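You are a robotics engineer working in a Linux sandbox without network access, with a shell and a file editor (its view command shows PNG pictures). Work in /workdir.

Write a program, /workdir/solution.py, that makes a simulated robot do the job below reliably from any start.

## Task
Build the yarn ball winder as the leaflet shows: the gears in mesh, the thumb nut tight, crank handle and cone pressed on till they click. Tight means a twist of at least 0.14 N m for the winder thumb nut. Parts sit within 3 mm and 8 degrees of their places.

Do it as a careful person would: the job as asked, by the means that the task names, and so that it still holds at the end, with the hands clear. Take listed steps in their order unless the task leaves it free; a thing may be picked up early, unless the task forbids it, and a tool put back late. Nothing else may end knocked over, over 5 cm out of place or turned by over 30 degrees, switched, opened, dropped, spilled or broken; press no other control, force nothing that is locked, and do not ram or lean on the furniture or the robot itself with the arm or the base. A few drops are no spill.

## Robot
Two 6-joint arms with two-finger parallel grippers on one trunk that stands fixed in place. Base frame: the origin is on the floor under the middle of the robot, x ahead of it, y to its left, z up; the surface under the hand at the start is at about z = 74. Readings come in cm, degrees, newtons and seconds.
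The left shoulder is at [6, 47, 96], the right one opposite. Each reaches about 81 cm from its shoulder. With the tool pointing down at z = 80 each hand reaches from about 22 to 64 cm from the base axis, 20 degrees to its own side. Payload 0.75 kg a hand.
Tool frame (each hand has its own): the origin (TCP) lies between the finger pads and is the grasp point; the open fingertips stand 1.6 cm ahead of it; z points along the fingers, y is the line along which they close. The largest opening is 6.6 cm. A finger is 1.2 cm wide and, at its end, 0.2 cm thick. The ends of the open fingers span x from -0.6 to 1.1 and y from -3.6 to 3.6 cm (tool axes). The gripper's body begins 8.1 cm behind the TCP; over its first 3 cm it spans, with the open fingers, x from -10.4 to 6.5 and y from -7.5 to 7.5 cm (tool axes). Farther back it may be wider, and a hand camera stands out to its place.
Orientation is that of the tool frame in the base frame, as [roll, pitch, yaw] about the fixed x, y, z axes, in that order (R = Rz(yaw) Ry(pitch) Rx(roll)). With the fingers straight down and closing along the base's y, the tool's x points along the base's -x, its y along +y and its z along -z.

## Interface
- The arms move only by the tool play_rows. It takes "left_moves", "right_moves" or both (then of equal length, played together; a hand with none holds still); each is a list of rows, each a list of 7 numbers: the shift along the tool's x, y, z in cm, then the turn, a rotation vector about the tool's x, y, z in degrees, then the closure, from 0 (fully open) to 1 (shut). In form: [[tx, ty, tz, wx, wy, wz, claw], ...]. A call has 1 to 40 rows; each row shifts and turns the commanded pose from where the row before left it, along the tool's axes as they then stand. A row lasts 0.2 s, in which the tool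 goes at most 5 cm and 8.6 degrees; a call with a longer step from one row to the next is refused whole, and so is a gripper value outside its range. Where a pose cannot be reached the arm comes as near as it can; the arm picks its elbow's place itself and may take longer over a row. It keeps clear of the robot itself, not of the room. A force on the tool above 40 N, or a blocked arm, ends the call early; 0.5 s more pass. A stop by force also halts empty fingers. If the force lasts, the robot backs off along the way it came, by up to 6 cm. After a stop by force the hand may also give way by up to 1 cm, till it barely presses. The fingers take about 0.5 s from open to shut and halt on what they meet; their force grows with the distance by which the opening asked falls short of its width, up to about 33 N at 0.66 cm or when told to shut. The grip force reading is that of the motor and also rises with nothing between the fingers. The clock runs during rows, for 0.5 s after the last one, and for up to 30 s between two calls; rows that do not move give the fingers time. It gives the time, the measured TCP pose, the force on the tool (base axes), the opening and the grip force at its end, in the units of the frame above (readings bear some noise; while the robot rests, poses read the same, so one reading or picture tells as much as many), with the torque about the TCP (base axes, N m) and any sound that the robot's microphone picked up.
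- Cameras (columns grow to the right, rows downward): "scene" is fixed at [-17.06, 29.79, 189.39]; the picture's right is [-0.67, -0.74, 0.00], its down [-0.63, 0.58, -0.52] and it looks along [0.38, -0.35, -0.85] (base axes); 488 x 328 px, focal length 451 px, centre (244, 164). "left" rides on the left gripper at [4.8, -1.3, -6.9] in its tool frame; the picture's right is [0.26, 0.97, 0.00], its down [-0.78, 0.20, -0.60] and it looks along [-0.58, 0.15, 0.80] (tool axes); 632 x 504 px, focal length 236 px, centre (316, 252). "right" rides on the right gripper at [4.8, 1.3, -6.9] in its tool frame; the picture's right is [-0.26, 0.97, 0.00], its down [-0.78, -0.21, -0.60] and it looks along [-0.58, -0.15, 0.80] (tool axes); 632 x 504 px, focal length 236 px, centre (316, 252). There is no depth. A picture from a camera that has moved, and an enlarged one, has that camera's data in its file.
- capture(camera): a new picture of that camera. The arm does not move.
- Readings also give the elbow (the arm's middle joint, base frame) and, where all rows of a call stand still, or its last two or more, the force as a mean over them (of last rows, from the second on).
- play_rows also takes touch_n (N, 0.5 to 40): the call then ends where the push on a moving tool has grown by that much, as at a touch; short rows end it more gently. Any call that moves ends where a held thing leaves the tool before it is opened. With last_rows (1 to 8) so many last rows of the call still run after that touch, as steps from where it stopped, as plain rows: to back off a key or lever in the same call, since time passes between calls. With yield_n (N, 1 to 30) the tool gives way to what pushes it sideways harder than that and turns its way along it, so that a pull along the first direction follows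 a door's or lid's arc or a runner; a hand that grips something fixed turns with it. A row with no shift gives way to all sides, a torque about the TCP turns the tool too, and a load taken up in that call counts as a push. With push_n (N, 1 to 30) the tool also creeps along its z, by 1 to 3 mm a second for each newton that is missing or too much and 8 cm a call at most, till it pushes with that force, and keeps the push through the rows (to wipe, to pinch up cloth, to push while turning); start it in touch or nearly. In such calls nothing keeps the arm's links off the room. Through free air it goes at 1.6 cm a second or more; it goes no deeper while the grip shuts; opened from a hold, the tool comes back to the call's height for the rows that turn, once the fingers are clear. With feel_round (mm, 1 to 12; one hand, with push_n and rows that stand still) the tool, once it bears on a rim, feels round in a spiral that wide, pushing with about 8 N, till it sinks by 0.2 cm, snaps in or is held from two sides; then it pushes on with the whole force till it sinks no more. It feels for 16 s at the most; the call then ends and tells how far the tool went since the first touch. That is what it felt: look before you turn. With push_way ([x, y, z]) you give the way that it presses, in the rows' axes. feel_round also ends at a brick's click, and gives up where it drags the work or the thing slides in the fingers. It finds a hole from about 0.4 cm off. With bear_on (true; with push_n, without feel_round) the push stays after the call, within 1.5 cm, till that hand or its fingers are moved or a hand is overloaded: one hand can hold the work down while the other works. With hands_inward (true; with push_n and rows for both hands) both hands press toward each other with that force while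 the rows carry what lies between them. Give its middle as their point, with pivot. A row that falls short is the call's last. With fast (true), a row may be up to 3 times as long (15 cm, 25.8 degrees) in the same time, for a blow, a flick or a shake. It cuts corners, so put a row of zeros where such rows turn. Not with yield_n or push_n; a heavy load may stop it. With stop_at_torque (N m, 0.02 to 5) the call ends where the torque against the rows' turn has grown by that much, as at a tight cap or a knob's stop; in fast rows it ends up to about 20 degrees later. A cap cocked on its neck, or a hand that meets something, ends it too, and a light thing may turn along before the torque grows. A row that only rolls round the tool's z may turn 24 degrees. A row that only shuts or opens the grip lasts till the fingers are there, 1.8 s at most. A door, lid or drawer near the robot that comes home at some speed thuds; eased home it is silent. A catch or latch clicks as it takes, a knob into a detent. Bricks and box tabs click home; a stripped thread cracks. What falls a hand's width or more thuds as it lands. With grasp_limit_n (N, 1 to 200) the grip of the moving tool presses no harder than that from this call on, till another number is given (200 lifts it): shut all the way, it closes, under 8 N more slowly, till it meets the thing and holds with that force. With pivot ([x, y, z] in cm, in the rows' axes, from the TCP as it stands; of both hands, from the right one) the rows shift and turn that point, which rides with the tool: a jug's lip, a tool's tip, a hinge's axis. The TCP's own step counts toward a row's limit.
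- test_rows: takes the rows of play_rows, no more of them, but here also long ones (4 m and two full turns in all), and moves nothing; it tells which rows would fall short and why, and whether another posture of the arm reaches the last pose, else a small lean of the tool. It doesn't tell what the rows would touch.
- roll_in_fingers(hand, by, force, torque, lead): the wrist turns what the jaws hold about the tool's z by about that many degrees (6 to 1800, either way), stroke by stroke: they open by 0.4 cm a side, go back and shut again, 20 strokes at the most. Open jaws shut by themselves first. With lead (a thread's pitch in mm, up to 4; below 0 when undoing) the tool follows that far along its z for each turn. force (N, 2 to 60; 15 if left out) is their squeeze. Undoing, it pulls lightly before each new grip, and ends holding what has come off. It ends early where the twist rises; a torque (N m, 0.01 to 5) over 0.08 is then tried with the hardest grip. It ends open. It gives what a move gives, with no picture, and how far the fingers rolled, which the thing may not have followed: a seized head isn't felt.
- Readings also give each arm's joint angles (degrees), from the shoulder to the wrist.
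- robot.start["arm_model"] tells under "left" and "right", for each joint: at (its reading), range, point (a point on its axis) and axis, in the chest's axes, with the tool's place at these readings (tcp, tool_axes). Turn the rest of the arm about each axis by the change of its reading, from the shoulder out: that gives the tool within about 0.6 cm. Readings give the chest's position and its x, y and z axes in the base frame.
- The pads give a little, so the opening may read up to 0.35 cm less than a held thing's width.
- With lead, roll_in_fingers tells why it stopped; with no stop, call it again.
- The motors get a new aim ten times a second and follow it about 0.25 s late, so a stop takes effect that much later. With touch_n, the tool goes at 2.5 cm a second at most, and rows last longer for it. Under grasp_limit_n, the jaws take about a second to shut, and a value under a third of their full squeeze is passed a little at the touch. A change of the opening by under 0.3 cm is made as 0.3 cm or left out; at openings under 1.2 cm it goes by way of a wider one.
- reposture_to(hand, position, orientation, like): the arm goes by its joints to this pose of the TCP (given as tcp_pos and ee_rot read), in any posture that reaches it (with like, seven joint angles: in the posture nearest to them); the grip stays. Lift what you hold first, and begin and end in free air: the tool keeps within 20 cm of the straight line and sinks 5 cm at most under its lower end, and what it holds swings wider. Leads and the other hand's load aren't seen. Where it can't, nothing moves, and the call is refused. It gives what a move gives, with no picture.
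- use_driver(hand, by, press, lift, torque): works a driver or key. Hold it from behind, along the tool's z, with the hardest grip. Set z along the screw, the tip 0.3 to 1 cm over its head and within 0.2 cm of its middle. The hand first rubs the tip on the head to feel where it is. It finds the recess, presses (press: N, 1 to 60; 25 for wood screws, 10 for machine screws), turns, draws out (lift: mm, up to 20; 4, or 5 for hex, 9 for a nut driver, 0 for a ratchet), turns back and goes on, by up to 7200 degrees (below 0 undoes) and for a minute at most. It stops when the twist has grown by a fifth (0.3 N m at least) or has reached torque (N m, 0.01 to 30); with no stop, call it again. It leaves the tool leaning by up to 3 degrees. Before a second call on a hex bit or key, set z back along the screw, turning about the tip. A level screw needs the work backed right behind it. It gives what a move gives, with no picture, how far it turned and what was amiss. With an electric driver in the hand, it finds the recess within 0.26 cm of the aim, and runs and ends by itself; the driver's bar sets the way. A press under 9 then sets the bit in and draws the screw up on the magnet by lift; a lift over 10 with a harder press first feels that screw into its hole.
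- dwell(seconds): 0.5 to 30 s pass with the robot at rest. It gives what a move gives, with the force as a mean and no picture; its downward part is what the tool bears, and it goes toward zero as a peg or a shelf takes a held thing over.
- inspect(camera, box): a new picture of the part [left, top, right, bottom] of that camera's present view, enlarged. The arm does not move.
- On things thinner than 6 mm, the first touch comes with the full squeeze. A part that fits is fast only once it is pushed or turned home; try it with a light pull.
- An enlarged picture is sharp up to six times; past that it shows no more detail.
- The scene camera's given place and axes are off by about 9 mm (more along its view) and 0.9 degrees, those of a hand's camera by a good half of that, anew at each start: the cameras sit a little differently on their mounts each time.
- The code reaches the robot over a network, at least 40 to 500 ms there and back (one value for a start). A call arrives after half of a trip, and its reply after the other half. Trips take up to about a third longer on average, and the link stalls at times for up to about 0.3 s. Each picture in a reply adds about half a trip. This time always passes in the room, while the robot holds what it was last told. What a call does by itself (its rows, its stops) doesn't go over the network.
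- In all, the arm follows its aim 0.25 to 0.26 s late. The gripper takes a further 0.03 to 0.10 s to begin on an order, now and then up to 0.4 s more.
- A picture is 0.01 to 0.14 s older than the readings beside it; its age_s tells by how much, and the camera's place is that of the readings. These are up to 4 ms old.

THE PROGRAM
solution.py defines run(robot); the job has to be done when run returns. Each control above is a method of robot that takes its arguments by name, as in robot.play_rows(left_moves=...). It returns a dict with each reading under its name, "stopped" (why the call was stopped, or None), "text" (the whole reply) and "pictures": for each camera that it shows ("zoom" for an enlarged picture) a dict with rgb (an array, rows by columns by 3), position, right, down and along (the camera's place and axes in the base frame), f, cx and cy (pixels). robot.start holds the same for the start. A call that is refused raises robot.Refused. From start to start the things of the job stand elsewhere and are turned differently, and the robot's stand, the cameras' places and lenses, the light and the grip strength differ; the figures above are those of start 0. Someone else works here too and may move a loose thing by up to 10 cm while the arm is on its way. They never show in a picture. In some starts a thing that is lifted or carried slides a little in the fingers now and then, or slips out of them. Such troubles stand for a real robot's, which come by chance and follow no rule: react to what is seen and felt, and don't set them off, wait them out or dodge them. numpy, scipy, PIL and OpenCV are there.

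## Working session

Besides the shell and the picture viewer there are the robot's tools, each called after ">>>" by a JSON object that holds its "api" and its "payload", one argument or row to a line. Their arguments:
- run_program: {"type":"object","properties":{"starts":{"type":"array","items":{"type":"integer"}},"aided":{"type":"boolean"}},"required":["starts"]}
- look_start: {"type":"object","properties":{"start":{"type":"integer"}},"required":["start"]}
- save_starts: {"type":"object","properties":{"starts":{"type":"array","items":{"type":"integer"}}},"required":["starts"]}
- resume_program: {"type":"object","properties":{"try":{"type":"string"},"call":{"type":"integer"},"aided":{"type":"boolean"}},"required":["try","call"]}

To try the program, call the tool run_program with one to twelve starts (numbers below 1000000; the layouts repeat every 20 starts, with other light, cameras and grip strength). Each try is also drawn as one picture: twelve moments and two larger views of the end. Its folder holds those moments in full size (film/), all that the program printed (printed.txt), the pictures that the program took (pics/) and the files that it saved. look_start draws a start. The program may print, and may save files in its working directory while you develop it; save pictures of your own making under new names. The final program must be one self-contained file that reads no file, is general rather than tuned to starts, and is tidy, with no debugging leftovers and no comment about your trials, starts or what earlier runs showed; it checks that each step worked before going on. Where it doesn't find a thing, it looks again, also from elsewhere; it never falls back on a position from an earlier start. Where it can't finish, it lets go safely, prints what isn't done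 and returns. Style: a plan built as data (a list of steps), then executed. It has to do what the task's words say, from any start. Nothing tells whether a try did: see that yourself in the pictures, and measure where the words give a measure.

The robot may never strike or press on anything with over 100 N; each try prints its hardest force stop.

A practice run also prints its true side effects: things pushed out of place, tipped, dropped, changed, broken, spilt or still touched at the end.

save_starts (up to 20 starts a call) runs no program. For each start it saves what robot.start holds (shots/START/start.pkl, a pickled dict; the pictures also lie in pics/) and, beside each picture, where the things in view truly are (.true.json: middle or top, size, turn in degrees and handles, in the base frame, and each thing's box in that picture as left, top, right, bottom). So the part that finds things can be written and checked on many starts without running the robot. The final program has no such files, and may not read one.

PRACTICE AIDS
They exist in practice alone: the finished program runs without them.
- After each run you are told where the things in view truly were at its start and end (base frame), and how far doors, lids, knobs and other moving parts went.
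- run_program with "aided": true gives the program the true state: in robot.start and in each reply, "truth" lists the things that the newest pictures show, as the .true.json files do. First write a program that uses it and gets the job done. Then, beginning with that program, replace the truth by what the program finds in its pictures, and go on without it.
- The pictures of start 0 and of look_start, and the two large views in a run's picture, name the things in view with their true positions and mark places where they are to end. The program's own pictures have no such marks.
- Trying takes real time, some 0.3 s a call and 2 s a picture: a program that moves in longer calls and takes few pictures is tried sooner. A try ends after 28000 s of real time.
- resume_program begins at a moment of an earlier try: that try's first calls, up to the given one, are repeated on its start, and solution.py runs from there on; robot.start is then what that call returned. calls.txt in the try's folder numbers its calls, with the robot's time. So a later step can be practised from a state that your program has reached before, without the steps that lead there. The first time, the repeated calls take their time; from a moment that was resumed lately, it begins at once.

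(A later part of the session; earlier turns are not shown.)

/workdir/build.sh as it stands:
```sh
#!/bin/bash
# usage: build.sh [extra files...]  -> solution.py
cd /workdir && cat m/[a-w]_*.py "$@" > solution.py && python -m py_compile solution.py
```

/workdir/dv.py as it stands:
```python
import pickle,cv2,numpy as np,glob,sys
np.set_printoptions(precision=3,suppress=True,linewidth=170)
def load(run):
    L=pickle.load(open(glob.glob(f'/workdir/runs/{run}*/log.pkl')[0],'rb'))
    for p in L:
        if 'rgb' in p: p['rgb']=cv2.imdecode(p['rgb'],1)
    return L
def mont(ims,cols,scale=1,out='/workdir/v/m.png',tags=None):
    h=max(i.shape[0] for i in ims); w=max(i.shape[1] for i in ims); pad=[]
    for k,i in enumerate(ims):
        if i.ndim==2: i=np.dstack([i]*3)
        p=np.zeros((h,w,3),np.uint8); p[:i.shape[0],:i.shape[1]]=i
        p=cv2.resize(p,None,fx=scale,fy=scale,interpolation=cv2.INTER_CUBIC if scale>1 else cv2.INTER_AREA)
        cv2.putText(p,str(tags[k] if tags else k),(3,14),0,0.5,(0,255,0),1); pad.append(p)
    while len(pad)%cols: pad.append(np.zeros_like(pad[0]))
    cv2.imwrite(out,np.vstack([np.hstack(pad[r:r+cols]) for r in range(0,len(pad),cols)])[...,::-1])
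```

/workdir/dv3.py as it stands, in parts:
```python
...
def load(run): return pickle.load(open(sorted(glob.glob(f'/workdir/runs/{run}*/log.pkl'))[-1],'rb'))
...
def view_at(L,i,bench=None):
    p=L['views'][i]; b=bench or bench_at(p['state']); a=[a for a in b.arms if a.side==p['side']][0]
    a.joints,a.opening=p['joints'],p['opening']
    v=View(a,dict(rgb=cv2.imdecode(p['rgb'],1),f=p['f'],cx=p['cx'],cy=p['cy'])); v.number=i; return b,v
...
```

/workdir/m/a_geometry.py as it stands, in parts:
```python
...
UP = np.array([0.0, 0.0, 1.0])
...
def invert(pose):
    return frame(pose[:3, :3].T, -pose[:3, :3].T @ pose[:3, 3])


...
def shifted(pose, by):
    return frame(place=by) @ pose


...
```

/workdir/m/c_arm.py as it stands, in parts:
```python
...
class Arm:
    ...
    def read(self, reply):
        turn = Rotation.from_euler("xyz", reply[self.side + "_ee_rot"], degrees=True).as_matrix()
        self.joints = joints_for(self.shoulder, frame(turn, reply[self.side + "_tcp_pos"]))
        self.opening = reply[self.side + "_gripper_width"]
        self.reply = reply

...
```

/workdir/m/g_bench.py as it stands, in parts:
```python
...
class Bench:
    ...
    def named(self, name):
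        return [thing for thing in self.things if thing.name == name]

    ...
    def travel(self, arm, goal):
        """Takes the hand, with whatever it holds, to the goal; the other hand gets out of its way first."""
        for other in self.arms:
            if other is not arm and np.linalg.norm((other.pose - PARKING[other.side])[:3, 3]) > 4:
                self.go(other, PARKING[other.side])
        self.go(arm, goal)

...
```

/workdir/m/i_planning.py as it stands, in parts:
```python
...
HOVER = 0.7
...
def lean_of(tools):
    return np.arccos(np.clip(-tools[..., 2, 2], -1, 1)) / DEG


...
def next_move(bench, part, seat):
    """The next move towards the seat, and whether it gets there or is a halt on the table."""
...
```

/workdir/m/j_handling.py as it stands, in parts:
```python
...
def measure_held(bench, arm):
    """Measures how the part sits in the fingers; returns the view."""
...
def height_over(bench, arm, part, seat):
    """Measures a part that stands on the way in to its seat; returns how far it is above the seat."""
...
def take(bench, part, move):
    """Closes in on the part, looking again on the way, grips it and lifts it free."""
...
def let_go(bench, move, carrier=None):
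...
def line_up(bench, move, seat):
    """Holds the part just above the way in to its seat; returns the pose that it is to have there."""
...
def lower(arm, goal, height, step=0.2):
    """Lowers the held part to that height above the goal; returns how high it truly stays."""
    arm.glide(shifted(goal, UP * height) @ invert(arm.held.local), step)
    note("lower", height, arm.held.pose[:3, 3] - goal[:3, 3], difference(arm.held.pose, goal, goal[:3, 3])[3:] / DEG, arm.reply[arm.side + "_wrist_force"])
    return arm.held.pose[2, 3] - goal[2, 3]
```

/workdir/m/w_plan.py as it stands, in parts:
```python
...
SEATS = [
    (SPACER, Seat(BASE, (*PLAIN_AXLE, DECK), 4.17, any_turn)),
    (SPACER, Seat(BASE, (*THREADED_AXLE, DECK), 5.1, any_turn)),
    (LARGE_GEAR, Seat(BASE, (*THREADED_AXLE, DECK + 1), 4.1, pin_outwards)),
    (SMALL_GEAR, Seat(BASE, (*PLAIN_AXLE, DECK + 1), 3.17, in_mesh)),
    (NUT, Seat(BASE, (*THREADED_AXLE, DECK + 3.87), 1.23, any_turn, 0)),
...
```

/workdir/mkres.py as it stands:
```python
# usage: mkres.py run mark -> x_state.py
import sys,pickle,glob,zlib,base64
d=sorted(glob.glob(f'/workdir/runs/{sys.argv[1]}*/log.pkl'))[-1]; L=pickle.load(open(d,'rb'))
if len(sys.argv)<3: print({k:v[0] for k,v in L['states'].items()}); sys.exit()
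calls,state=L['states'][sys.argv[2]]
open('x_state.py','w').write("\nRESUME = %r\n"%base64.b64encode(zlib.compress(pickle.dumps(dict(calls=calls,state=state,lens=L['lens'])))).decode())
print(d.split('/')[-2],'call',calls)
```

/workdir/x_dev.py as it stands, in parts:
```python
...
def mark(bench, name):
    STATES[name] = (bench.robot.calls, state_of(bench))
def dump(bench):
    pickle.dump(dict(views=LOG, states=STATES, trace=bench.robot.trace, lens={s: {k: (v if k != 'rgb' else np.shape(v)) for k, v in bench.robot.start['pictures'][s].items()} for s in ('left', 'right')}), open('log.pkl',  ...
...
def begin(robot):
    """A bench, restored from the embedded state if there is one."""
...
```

View /workdir/v/m.png

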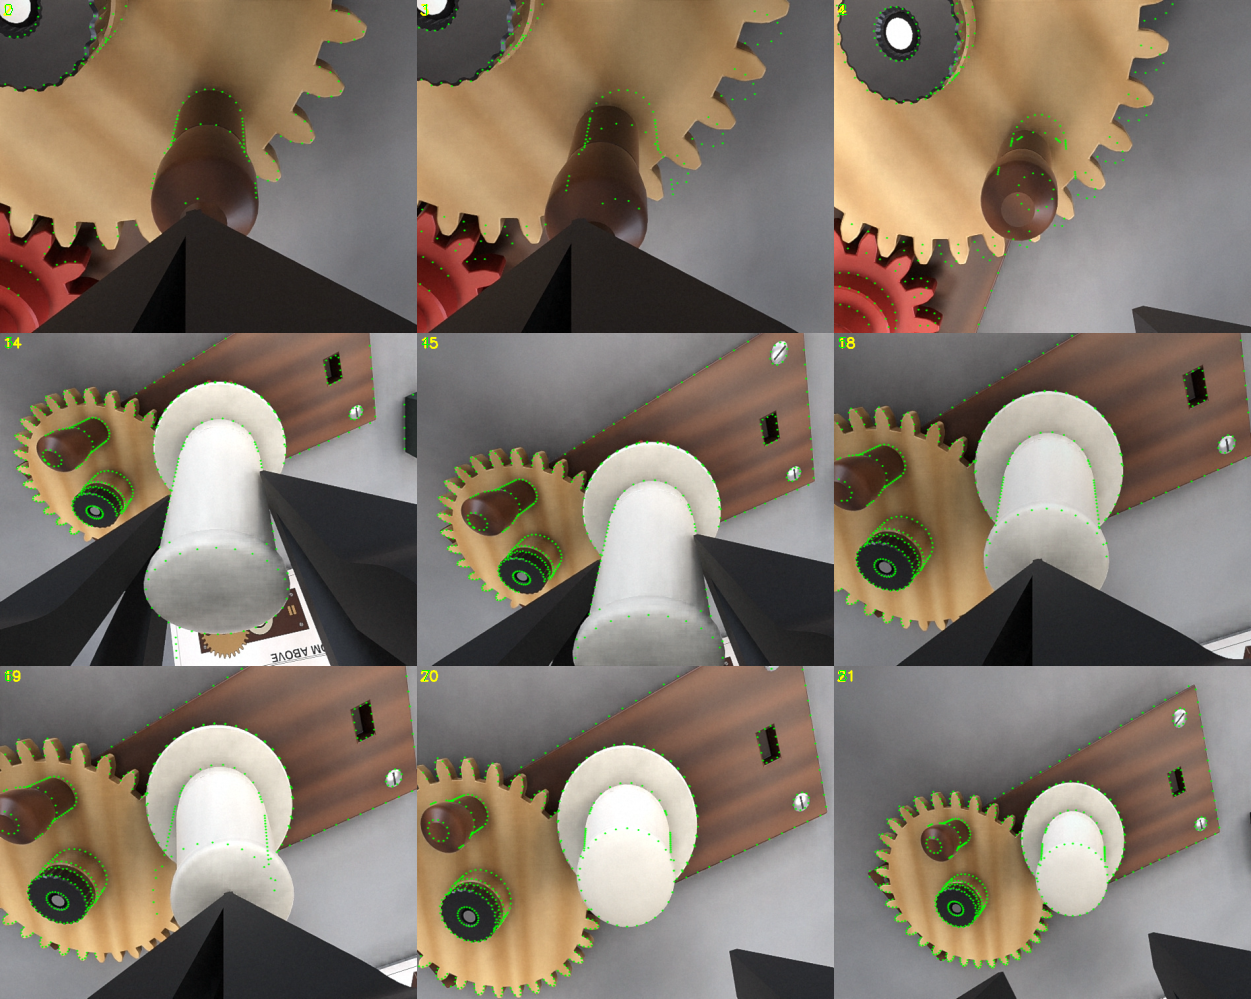

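```bash
cd /workdir
cat > x_run9.py <<'E'

def run(robot):
    bench = begin(robot); R = bench.robot
    try:
        kind, seat = SEATS[7]
        part = bench.named(kind.name)[0]
        move, last = next_move(bench, part, seat); arm = move.arm
        print('==', part.name, arm.side, 'lean', round(lean_of(part.pose @ move.grasp)), round(lean_of(move.goal @ move.grasp)), last)
        take(bench, part, move)
        bench.travel(arm, shifted(move.goal, UP * (seat.depth + HOVER)) @ invert(part.local))
        mark(bench, 'hover')
        goal = line_up(bench, move, seat)
        lower(arm, goal, seat.depth - 0.8)
        measure_held(bench, arm)
        lower(arm, goal, -0.3)
        measure_held(bench, arm)
        mark(bench, 'in')
        let_go(bench, move)
        print('height', height_over(bench, arm, part, seat), [t for t in R.truth if kind.name in t['name']])
    except Exception:
        traceback.print_exc(file=__import__('sys').stdout)
    dump(bench)
E
python mkres.py 022 "cone";  ./build.sh x_dev.py x_state.py x_run9.py
```

```text
022_start0 call 404
```

>>> {"api": "resume_program", "payload": {
  "try": "022_start0",
  "call": 404,
  "aided": true
}}

```text
start 0: the program ran to its end; ended at 808 s after 40 calls; force stops 0; side effects: none; picture: runs/023_start0/film.png
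truly, at the start (base frame, cm): brass spacer middle [31.8, 10.5, 74.5], turned 23.0 degrees; brass spacer middle [22.8, -25.4, 74.5], turned 44.0 degrees; large gear middle [38.0, -42.6, 75.7], turned 104.0 degrees; small gear middle [49.3, -2.7, 76.0], turned 88.0 degrees; yarn guide middle [45.2, 13.0, 80.0], turned -90.0 degrees; winder thumb nut middle [21.4, -6.6, 74.6], turned -87.0 degrees; crank handle middle [40.6, -4.1, 76.9], turned -117.0 degrees; winding cone middle [52.4, -18.4, 76.6], turned -33.0 degrees; parts holder middle [45.2, 10.0, 75.6], turned -90.0 degrees; safety pin box middle [42.5, 29.0, 74.8], turned -97.0 degrees; leaflet middle [67.1, -6.3, 87.3], turned -90.0 degrees; teal mailer right inner wall middle [32.8, 37.7, 74.1], turned to 0.0 degrees (shut 90.0, open 0.0); teal mailer right wall top middle [32.8, 41.4, 74.1], turned to 0.0 degrees (shut 90.0, open 0.0); teal mailer right outer wall middle [32.8, 45.2, 74.1], turned to 0.0 degrees (shut 90.0, open 0.0)
truly, at the end (base frame, cm): large gear middle [38.2, -18.7, 78.7], turned 152.0 degrees; small gear middle [38.2, -9.5, 79.0], turned 167.0 degrees; yarn guide middle [38.2, -1.3, 80.2], turned -90.0 degrees; winder thumb nut middle [38.2, -18.7, 80.5], turned -106.0 degrees; crank handle middle [34.3, -16.6, 80.7], turned 27.0 degrees; winding cone middle [38.2, -9.5, 83.8], turned -129.0 degrees; parts holder middle [44.9, 10.2, 75.6], turned -88.0 degrees; leaflet middle [67.1, -6.3, 87.3], turned -90.0 degrees; safety pin box middle [42.5, 29.0, 74.8], turned -97.0 degrees; teal mailer right inner wall middle [32.8, 37.7, 74.1], turned to 0.0 degrees (shut 90.0, open 0.0)
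truly, parts that move: teal mailer right inner wall turns from 90 (shut) to 0 (open) degrees: 0 at the start, 0 to 0 on the way, 0 at the end; teal mailer right wall top turns from 90 (shut) to 0 (open) degrees: 0 at the start, 0 to 0 on the way, 0 at the end; teal mailer right outer wall turns from 90 (shut) to 0 (open) degrees: 0 at the start, 0 to 0 on the way, 0 at the end; teal mailer right front ear turns from 90 (shut) to 0 (open) degrees: -0 at the start, -0 to -0 on the way, -0 at the end; teal mailer right back ear turns from 90 (shut) to 0 (open) degrees: 0 at the start, 0 to 0 on the way, 0 at the end; teal mailer front wall turns from 90 (shut) to 0 (open) degrees: 0 at the start, 0 to 0 on the way, 0 at the end; teal mailer right lid wing turns from 90 (shut) to 0 (open) degrees: 0 at the start, 0 to 0 on the way, 0 at the end
== yarn guide left lean 8 8 True
c409 v0 loose yarn guide s0.79 n47 d[-0.29  0.29  0.61] [-0.7 -0.1  0.3]
c411 v1 loose yarn guide s0.83 n65 d[-0.01 -0.01  0.06] [ 0.3 -0.   0.2]
c413 v1 grip 1.89 1.90
c415 v2 held yarn guide s0.71 n38 d[-0.07 -0.03 -0.16] [ 0.  -1.   0.4]
c417 v3 held yarn guide s0.74 n39 d[ 0. -0. -0.] [-0.   0.   0.6]
c418 v4 gear small gear s0.00 n0 d[ 0.  0. -0.] [ -0.    0.  -10.3]
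c418 v4 gear large gear s0.00 n0 d[-0.  0. -0.] [-0.   0.  -5.6]
c418 v4 base base s0.72 n118 d[-0.09  0.07 -0.05] [-0.1  0.1 -0.1]
c418 v4 miss [-0.19  0.21 -0.21] [-0.1   0.42 -0.4 ]
c424 v5 held yarn guide s0.75 n38 d[-0.   -0.01 -0.  ] [ 0.1  0.  -0.3]
c425 v6 gear small gear s0.00 n0 d[0. 0. 0.] [ -0.    0.  -10.3]
c425 v6 gear large gear s0.00 n0 d[-0.  0.  0.] [-0.   0.  -5.6]
c425 v6 base base s0.74 n117 d[-0.01 -0.02 -0.02] [ 0.1 -0.   0. ]
c425 v6 miss [-0.25  0.36 -0.36] [0.63 0.31 0.41]
c431 v7 held yarn guide s0.74 n38 d[-0.   -0.01 -0.02] [ 0.1  0.1 -0.2]
c432 v8 gear small gear s0.00 n0 d[ 0. -0. -0.] [ -0.    0.  -10.3]
c432 v8 gear large gear s0.00 n0 d[ 0.  0. -0.] [-0.   0.  -5.6]
c432 v8 base base s0.72 n115 d[ 0.02 -0.01  0.01] [ 0.  -0.2  0. ]
c432 v8 miss [0.12 0.05 0.18] [ 0.14 -0.37  0.14]
c436 v8 lower 0.80 [ 0.21 -0.41  1.97] [-1.02 -0.43  0.26] [-3.3  3.1 10.6]
c437 v9 held yarn guide s0.76 n39 d[-0.03  0.11  0.03] [3.2 1.1 0.3]
c438 v9 lower -0.30 [ 0.01 -1.01  1.58] [-1.82 -0.98 -0.15] [ 0.5 -3.1  3.9]
c439 v10 held yarn guide s0.77 n40 d[-0.01  0.27  0.04] [8.8 0.3 0.1]
c444 v12 gear small gear s0.20 n12 d[ 0.14 -0.04  0.08] [0. 0. 3.]
c444 v12 gear large gear s0.75 n104 d[ 0.04 -0.08  0.05] [-0.1 -0.1  0.5]
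c444 v12 base base s0.75 n269 d[ 0.02 -0.    0.09] [-0.2 -0.2  0.1]
c444 v12 over yarn guide s0.86 n64 d[ 0.    0.79 -1.05] [-8.   0.4  0.3] [-0.05  0.12  0.51]
height 0.513617860145203 [{'name': 'yarn guide', 'centre': [38.2, -1.3, 80.2], 'size': [1.6, 2.0, 11.6], 'yaw': -90.0, 'tilt': 0, 'foot_top_z': [74.4, 85.9]}]
```

```bash
cd /workdir && python dv3.py 023 "[0,1,3,7,9,11]" 3 .66 1
```

```text
(no output)
```

View /workdir/v/m.png

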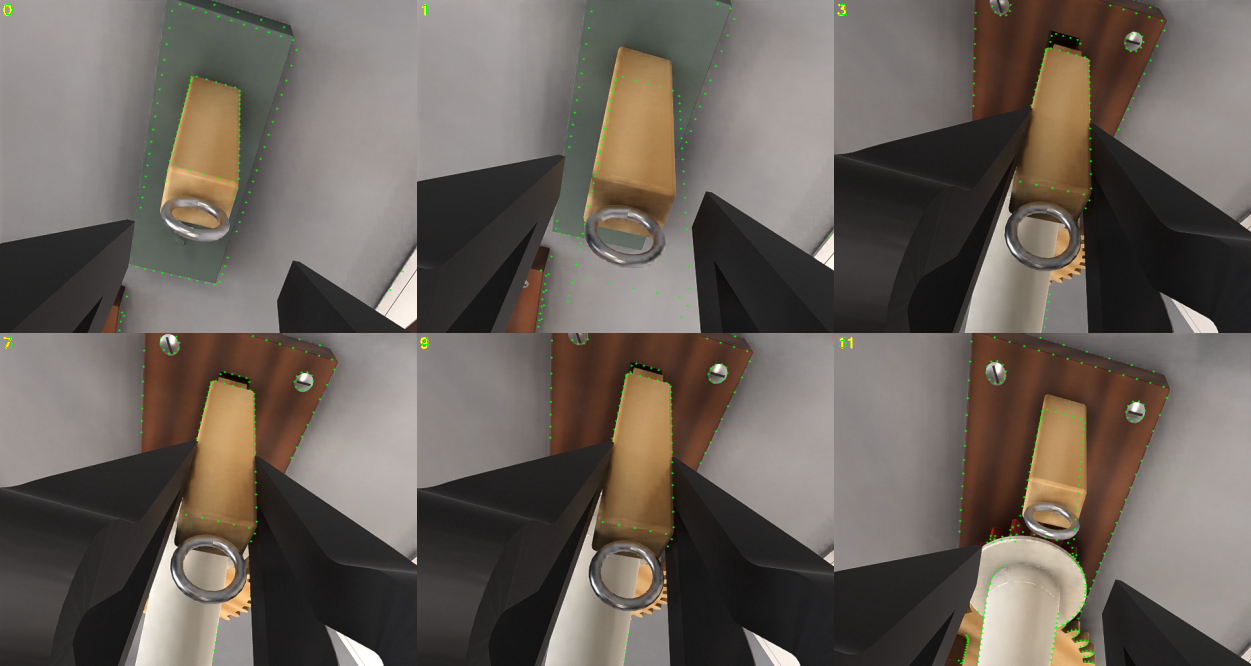

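```bash
cd /workdir && python - <<'E'
__name__='x'; exec(open('/workdir/dv3.py').read())
L=load('023'); ims=[]
for i,box in ((1,(220,50,440,420)),(3,(240,30,460,420)),(11,(230,70,430,330))):
    b,v=view_at(L,i); im=v.rgb[box[1]:box[3],box[0]:box[2]]
    ims.append(cv2.resize(im,(int(760*im.shape[1]/im.shape[0]),760),interpolation=cv2.INTER_CUBIC))
cv2.imwrite('v/m.png',np.hstack(ims)[...,::-1])
E
```

```text
(no output)
```

View /workdir/v/m.png

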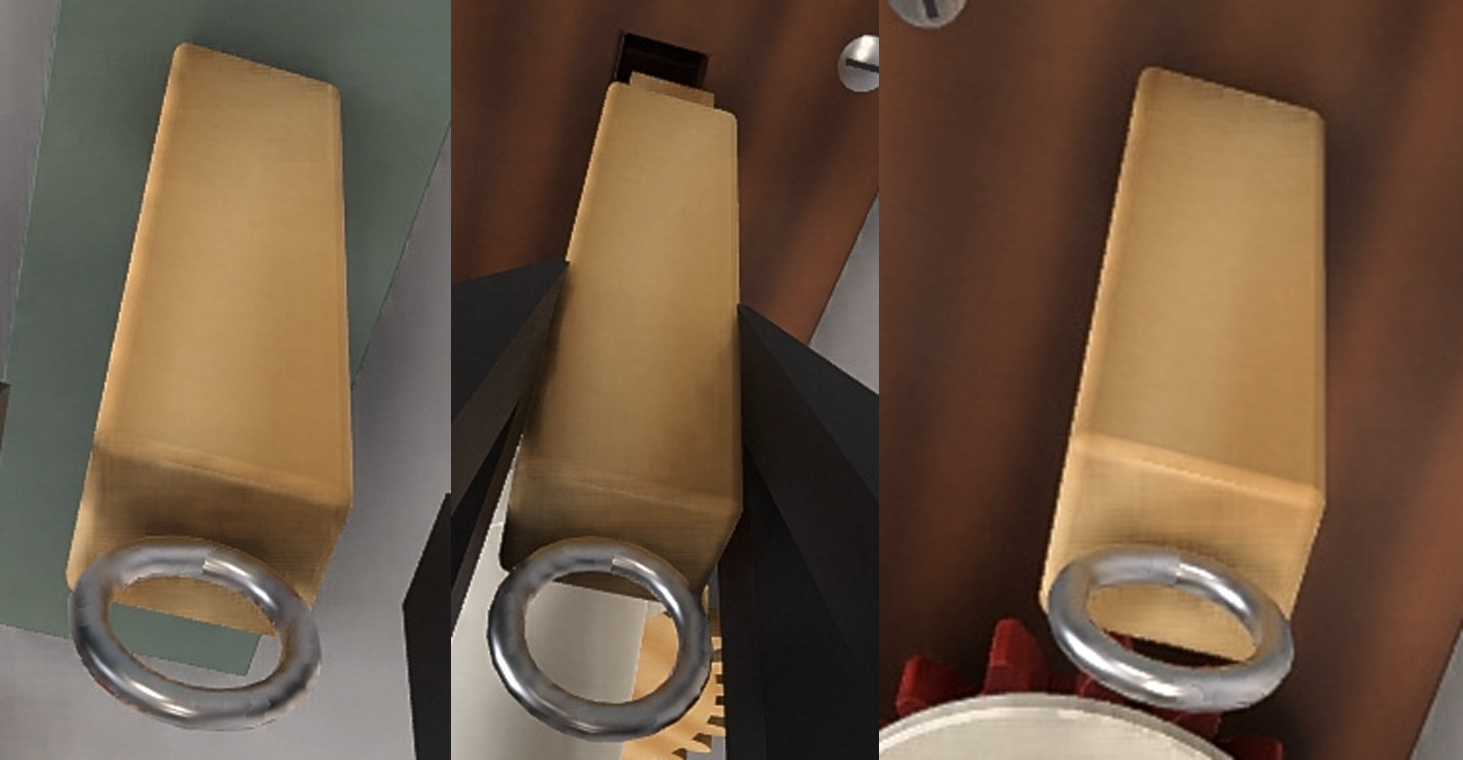

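```bash
cd /workdir && ls && wc -l m/*.py && cat build.sh
```

```text
__pycache__
armfit.py
base1.pkl
base2.pkl
build.sh
cal.pkl
calib.py
dv.py
dv2.py
dv3.py
fing.pkl
m
mkres.py
mont.py
parts0.py
pics
runs
shots
solution.py
src
start0
t1.py
t10.py
t11.py
t12.py
t13.py
t14.py
t15.py
t16.py
t17.py
t18.py
t2.py
t20.py
t21.py
t22.py
t23.py
t24.py
t3.py
t4.py
t5.py
t6.py
t7.py
t8.py
t9.py
tab.py
tq.py
tr.py
v
worlds.pkl
x_dev.py
x_run1.py
x_run2.py
x_run3.py
x_run4.py
x_run5.py
x_run6.py
x_run7.py
x_run8.py
x_run9.py
x_state.py
x_survey.py
  118 m/a_geometry.py
  230 m/b_shapes.py
  183 m/c_arm.py
  162 m/d_vision.py
   95 m/e_things.py
  207 m/f_finding.py
  100 m/g_bench.py
  155 m/h_looking.py
  175 m/i_planning.py
  172 m/j_handling.py
   53 m/k_fastening.py
   14 m/w_plan.py
 1664 total
#!/bin/bash
# usage: build.sh [extra files...]  -> solution.py
cd /workdir && cat m/[a-w]_*.py "$@" > solution.py && python -m py_compile solution.py
```

```bash
cd /workdir && cat m/a_geometry.py m/b_shapes.py
```

```text
"""Builds the yarn ball winder.

Both hand cameras survey the table. Every thing is found by its colour and then measured by
laying a model of its edges over the picture. The fixed base of the winder doubles as the
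target on which the arms and their cameras are calibrated. PLAN, at the end, lists the steps.

Lengths are in cm, angles in radians, poses are 4 x 4 matrices in the robot's base frame.
"""
from collections import namedtuple
from functools import cache
from itertools import product

import cv2
import numpy as np
from scipy.spatial import ConvexHull
from scipy.spatial.transform import Rotation

DEG = np.pi / 180
TABLE = 74.0
UP = np.array([0.0, 0.0, 1.0])


class Setback(Exception):
    """An attempt did not work out; the step may be tried again."""


# ---------------------------------------------------------------- geometry

def rot_x(a):
    c, s = np.cos(a), np.sin(a)
    return np.array([[1, 0, 0], [0, c, -s], [0, s, c]])


def rot_y(a):
    c, s = np.cos(a), np.sin(a)
    return np.array([[c, 0, s], [0, 1, 0], [-s, 0, c]])


def rot_z(a):
    c, s = np.cos(a), np.sin(a)
    return np.array([[c, -s, 0], [s, c, 0], [0, 0, 1]])


def turn_matrix(vector):
    return cv2.Rodrigues(np.array(vector, float))[0]


def turn_vector(matrix):
    return Rotation.from_matrix(matrix).as_rotvec()


def frame(turn=np.eye(3), place=(0, 0, 0)):
    pose = np.eye(4)
    pose[:3, :3], pose[:3, 3] = turn, place
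    return pose


def invert(pose):
    return frame(pose[:3, :3].T, -pose[:3, :3].T @ pose[:3, 3])


def apply(pose, points):
    return np.asarray(points, float) @ pose[:3, :3].T + pose[:3, 3]


def shifted(pose, by):
    return frame(place=by) @ pose


def backed(tool, by):
    """The tool pose drawn back along its fingers."""
    return tool @ frame(place=(0, 0, -by))


def twist(step, centre):
    """The motion that turns by step[3:] about centre and then shifts by step[:3]."""
    turn = turn_matrix(step[3:])
    return frame(turn, centre - turn @ centre + step[:3])


def difference(goal, start, centre):
    """The twist about centre that takes start to goal."""
    motion = goal @ invert(start)
    return np.r_[apply(motion, centre) - centre, turn_vector(motion[:3, :3])]


def unit(vectors):
    return vectors / np.maximum(np.linalg.norm(vectors, axis=-1, keepdims=True), 1e-12)


def tilt_of(pose):
    return np.arccos(np.clip(pose[2, 2], -1, 1))


def heading_of(pose):
    return np.arctan2(pose[1, 0], pose[0, 0])


def around(count):
    return np.arange(count) * 2 * np.pi / count


def circle(radius, z, count, at=(0, 0)):
    a = around(count)
    return np.c_[at[0] + radius * np.cos(a), at[1] + radius * np.sin(a), np.full(count, z)]


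def spread(shift, turn, axes=np.eye(3)):
    """Weight matrix of a pose that is known to these deviations (cm, degrees) along the axes."""
    deviations = np.r_[np.broadcast_to(shift, 3), np.broadcast_to(turn, 3) * DEG]
    both = np.kron(np.eye(2), axes)
    return both @ np.diag(deviations ** -2.0) @ both.T


def hand_pose(place, heading, tilt):
    """Fingers down, leaning by tilt towards heading (both in degrees), camera on the near side."""
    return frame(rot_z(heading * DEG) @ rot_y(np.pi - tilt * DEG), place)


# ---------------------------------------------------------------- models of the things

class Shape:
    """Convex solids, together with the edges that a camera can see on them."""

    def __init__(self):
        self.faces = []
        self.corners = np.zeros((0, 3))
        self.points = np.zeros((0, 3))
        self.tangents = np.zeros((0, 3))
        self.flanks = np.zeros((0, 6))

    @property
    def middle(self):
        return (self.corners.min(0) + self.corners.max(0)) / 2

    @property
    def radius(self):
        return np.linalg.norm(self.corners - self.middle, axis=1).max()

    def solid(self, corners):
        self.faces.append(np.unique(ConvexHull(corners).equations.round(5), axis=0))
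        self.corners = np.r_[self.corners, corners]
        return self

    def box(self, xs, ys, zs):
        return self.solid([[x, y, z] for x in xs for y in ys for z in zs])

    def lathe(self, profile, at=(0, 0), outline=5):
        """A turned body from (radius, z) pairs, with that many outline points for each stretch."""
        for (r0, z0), (r1, z1) in zip(profile, profile[1:]):
            if z1 > z0:
                self.solid(np.r_[circle(r0, z0, 16, at), circle(r1, z1, 16, at)])
                for t in (np.arange(outline) + 0.5) / max(outline, 1):
                    row = [*at, r0 + (r1 - r0) * t, z0 + (z1 - z0) * t, (r1 - r0) / (z1 - z0)]
                    self.flanks = np.r_[self.flanks, [row + [-1], row + [1]]]
        return self

    def edge(self, points, tangents):
        self.points = np.r_[self.points, points]
        self.tangents = np.r_[self.tangents, unit(tangents)]
        return self

    def loop(self, points):
        return self.edge(points, np.roll(points, -1, 0) - np.roll(points, 1, 0))

    def ring(self, radius, z, count=32, at=(0, 0)):
        return self.loop(circle(radius, z, count, at))

    def line(self, a, b, count):
        a, b = np.array(a, float), np.array(b, float)
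        return self.edge(a + np.outer((np.arange(count) + 0.5) / count, b - a), np.tile(b - a, (count, 1)))

    def rectangle(self, xs, ys, z, counts):
        for x in xs:
            self.line((x, ys[0], z), (x, ys[1], z), counts[1])
        for y in ys:
            self.line((xs[0], y, z), (xs[1], y, z), counts[0])
        return self

    def teeth(self, count, profile, z):
        """The outline of gear teeth, from (radius, half width) pairs."""
        for angle in around(count):
            for side in (-1, 1):
                flank = np.array([[r, side * w, z] for r, w in profile]) @ rot_z(angle).T
                for a, b in zip(flank, flank[1:]):
                    self.line(a, b, 1)
            self.edge([rot_z(angle) @ [profile[-1][0], 0, z]], rot_z(angle)[:, 1:2].T)
        return self

    def add(self, other, pose):
        """Takes in another shape that stands upright at this pose."""
        for faces in other.faces:
            normals = faces[:, :3] @ pose[:3, :3].T
            self.faces.append(np.c_[normals, faces[:, 3] - normals @ pose[:3, 3]])
        self.corners = np.r_[self.corners, apply(pose, other.corners)]
        flanks = other.flanks.copy()
        flanks[:, [0, 1, 3]] = apply(pose, flanks[:, [0, 1, 3]])
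        self.flanks = np.r_[self.flanks, flanks]
        return self.edge(apply(pose, other.points), other.tangents @ pose[:3, :3].T)

    def outline(self, eye):
        """Points and tangents of the edges, and of the turned bodies' outlines as seen from eye."""
        at, (radius, z, slope, side) = self.flanks[:, :2], self.flanks[:, 2:].T
        towards = eye[:2] - at
        cosine = (radius + slope * (eye[2] - z)) / np.linalg.norm(towards, axis=1)
        angle = np.arctan2(towards[:, 1], towards[:, 0]) + side * np.arccos(np.clip(cosine, -1, 1))
        out = np.c_[np.cos(angle), np.sin(angle)]
        real = abs(cosine) < 1
        points = np.c_[at + out * radius[:, None], z]
        tangents = unit(np.c_[out * slope[:, None], np.ones(len(z))])
        return np.r_[self.points, points[real]], np.r_[self.tangents, tangents[real]]

    def hides(self, points, eye, margin=-0.01):
        """Which of the points the solids, grown by margin, hide from the eye."""
        hidden = np.zeros(len(points), bool)
        for faces in self.faces:
            a = points @ faces[:, :3].T + faces[:, 3] - margin
            b = faces[:, :3] @ eye + faces[:, 3] - margin
            crossing = a / np.where(a == b, 1e-9, a - b)
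            enter = np.where((a > 0) & (b < 0), crossing, 0).max(1)
            leave = np.where((a < 0) & (b > 0), crossing, 1).min(1)
            hidden |= (enter < leave) & ~((a > 0) & (b > 0)).any(1)
        return hidden

    def distance(self, points):
        return np.min([(points @ faces[:, :3].T + faces[:, 3]).max(1) for faces in self.faces], axis=0)


DECK = 2.0
PLAIN_AXLE, THREADED_AXLE, MORTISE = (-3.025, 0), (6.21, 0), (-11.22, 0)
CRANK_PIN = (4.43, 0)


def base_shape():
    xs, ys = (-13.5, 13.5), (-4.5, 4.5)
    shape = Shape().box(xs, ys, (0, DECK)).rectangle(xs, ys, DECK, (36, 14)).rectangle(xs, ys, 0, (16, 8))
    for x in (-12.25, 12.25):
        for y in (-3.32, 3.32):
            shape.ring(0.44, DECK + 0.02, 10, (x, y))
    shape.rectangle((MORTISE[0] - 0.44, MORTISE[0] + 0.44), (-0.74, 0.74), DECK, (3, 4))
    for at, top, plain in ((PLAIN_AXLE, 4.17, 4.0), (THREADED_AXLE, 5.1, 3.8)):
        shape.lathe([(0.39, DECK), (0.39, DECK + plain)], at, 8)
        shape.lathe([(0.39, DECK + plain), (0.39, DECK + top - 0.1)], at, 0)
        shape.ring(0.29, DECK + top, 10, at).ring(0.39, DECK, 10, at)
    return shape


def spacer_shape():
    shape = Shape().lathe([(1.1, 0), (1.1, 0.93)], outline=4).lathe([(1.1, 0.93), (1.03, 1)], outline=0)
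    return shape.ring(1.1, 0.07).ring(1.1, 0.93).ring(1.03, 1).ring(0.506, 1, 24).ring(0.506, 0, 24)


def nut_shape():
    """The rim has 24 lobes; its edge points lie on the crests and in the troughs by turns."""
    shape = Shape().lathe([(0.8, 0), (0.8, 0.36), (1.36, 0.36), (1.36, 1.22)], outline=0)
    radii = np.tile([1.43, 1.37], 24)
    return shape.ring(radii, 0.36, 48).ring(radii, 1.22, 48).ring(0.52, 1.3, 24)


def small_gear_shape():
    shape = Shape().lathe([(3.15, 0), (3.15, 1)], outline=0)
    shape.teeth(14, [(2.28, 0.3), (2.6, 0.324), (2.85, 0.268), (3.15, 0.104)], 1)
    shape.lathe([(1.6, 1), (1.6, 2.15), (0.95, 2.15), (0.95, 3.45)], outline=4)
    shape.lathe([(1.02, 3.6), (0.85, 4)], outline=0)
    return shape.ring(1.6, 1).ring(1.6, 2.15).ring(0.95, 2.15, 20).ring(0.85, 4, 24)


def large_gear_shape():
    shape = Shape().lathe([(6.75, 0), (6.75, 1)], outline=0)
    shape.teeth(32, [(5.88, 0.31), (6.2, 0.32), (6.45, 0.27), (6.75, 0.1)], 1)
    shape.lathe([(1.5, 1), (1.5, 2.75)], outline=6).ring(1.5, 1).ring(1.5, 2.75, 40).ring(0.41, 2.75, 20)
    shape.lathe([(0.7, 1), (0.7, 1.2)], CRANK_PIN, 0).lathe([(0.29, 1.2), (0.29, 3.4)], CRANK_PIN, 8)
    return shape.ring(0.7, 1.2, 20, CRANK_PIN).ring(0.22, 3.4, 8, CRANK_PIN)


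def crank_shape():
    shape = Shape().lathe([(0.79, 0), (0.79, 2.37)], outline=10)
    shape.lathe([(0.79, 2.37), (0.96, 3.5), (0.95, 4.3), (0.42, 4.9)], outline=4)
    return shape.ring(0.79, 0, 24).ring(0.79, 2.37, 16).ring(0.42, 4.9, 12).ring(0.39, 0, 12)


def cone_shape():
    shape = Shape().lathe([(3.5, 0), (3.5, 0.31)], outline=0).lathe([(2, 0.31), (2, 1.76)], outline=3)
    shape.lathe([(2, 1.76), (1.57, 8.32)], outline=18).lathe([(1.57, 8.32), (1.7, 8.58), (1.7, 8.9)], outline=1)
    return shape.ring(3.5, 0, 48).ring(3.5, 0.31, 48).ring(2, 0.31, 24).ring(1.62, 9, 28).ring(1.15, 0, 20)


def guide_shape():
    """The origin lies in the shoulder above the tenon."""
    xs, ys, top = (-0.79, 0.79), (-0.95, 0.95), 8.05
    shape = Shape().box(xs, ys, (0, top)).rectangle(xs, ys, top, (5, 5)).rectangle(xs, ys, 0, (5, 5))
    shape.box((-0.15, 0.15), (-1, 1), (top, 10)).box((-0.42, 0.42), (-0.72, 0.72), (-1.6, 0))
    for x in xs:
        for y in ys:
            shape.line((x, y, 0), (x, y, top), 16)
    return shape


def holder_shape():
    xs, ys = (-6, 6), (-2.4, 2.4)
    shape = Shape().box(xs, ys, (0, 1.8)).rectangle(xs, ys, 1.8, (22, 10)).rectangle(xs, ys, 0, (10, 5))
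    return shape.lathe([(0.27, 1.8), (0.27, 3.2)], (3, 0), 3)


def leaflet_shape():
    """A tent card; its face looks along -y."""
    foot, ridge = [[x, y, 0] for x in (-21, 21) for y in (-9.65, 9.65)], [[-21, 0, 26.5], [21, 0, 26.5]]
    shape = Shape().solid(foot + ridge).line(foot[0], foot[2], 30)
    return shape.line(foot[0], (-21, -6.4, 9), 12).line(foot[2], (21, -6.4, 9), 12)


def finger_edges(opening):
    """The outline of the fingertips as the hand's own camera sees it."""
    shape = Shape().box((-1, 1), (-1, 1), (-1, 1))
    shape.faces = []
    for side in (-1, 1):
        near, far, outer = [np.array([x, side * (opening / 2 + y), 1.6])
                            for x, y in ((0.87, -0.01), (-0.1, -0.01), (0.87, 0.21))]
        shape.line(near, far, 8).line(far, far + 3 * np.array([-0.353, side * 0.098, -1]), 16)
        shape.line(outer, outer + 3 * np.array([0.205, side * 0.434, -1]), 16)
    return shape


def finger_solids(opening):
    """What the fingers hide from the hand's own camera."""
    shape = Shape()
    sections = ((1.6, -0.1, 0.87, 0.0, 0.21), (-4.0, -2.3, 2.4, 0.4, 2.9), (-9.0, -2.5, 2.6, 0.4, 3.6))
    for side in (-1, 1):
        shape.solid([[x, side * (opening / 2 + y), z] for z, x0, x1, y0, y1 in sections
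                     for x in (x0, x1) for y in (y0, y1)])
    return shape


@cache
def hand_points(opening):
    """Points on the fingers and the gripper's body, each with the room that it needs: x, y, z, room."""
    points = []
    for back in (0, 0.4, 0.8, 1.3, 1.9, 2.6, 3.4, 4.3, 5.3, 6.5, 8):
        for x in np.linspace(max(-0.6 - 0.27 * back, -2.6), 0.9 + 0.21 * back, 3 if back < 3 else 5):
            for y in np.linspace(0.1 * min(back, 4), 0.3 + 0.43 * back, 2 if back < 3 else 4):
                points += [[x, side * (opening / 2 + y), 1.6 - back, 0.08 + 0.05 * back] for side in (-1, 1)]
    for box in (((-3.5, 3.5), (-7.5, 7.5), (-11, -8.1)), ((-10.4, -3.5), (-3, 3), (-14, -8.1)),
                ((3.5, 6.5), (-2.5, 2.5), (-11, -6.5)), ((-3.5, 3.5), (-3.5, 3.5), (-22, -12))):
        xs, ys, zs = [np.linspace(low, high, int((high - low) / 1.4) + 2) for low, high in box]
        points += [[x, y, z, 0.4] for x in xs for y in ys for z in zs
                   if x in box[0] or y in box[1] or z in box[2]]
    return np.array(points)
```

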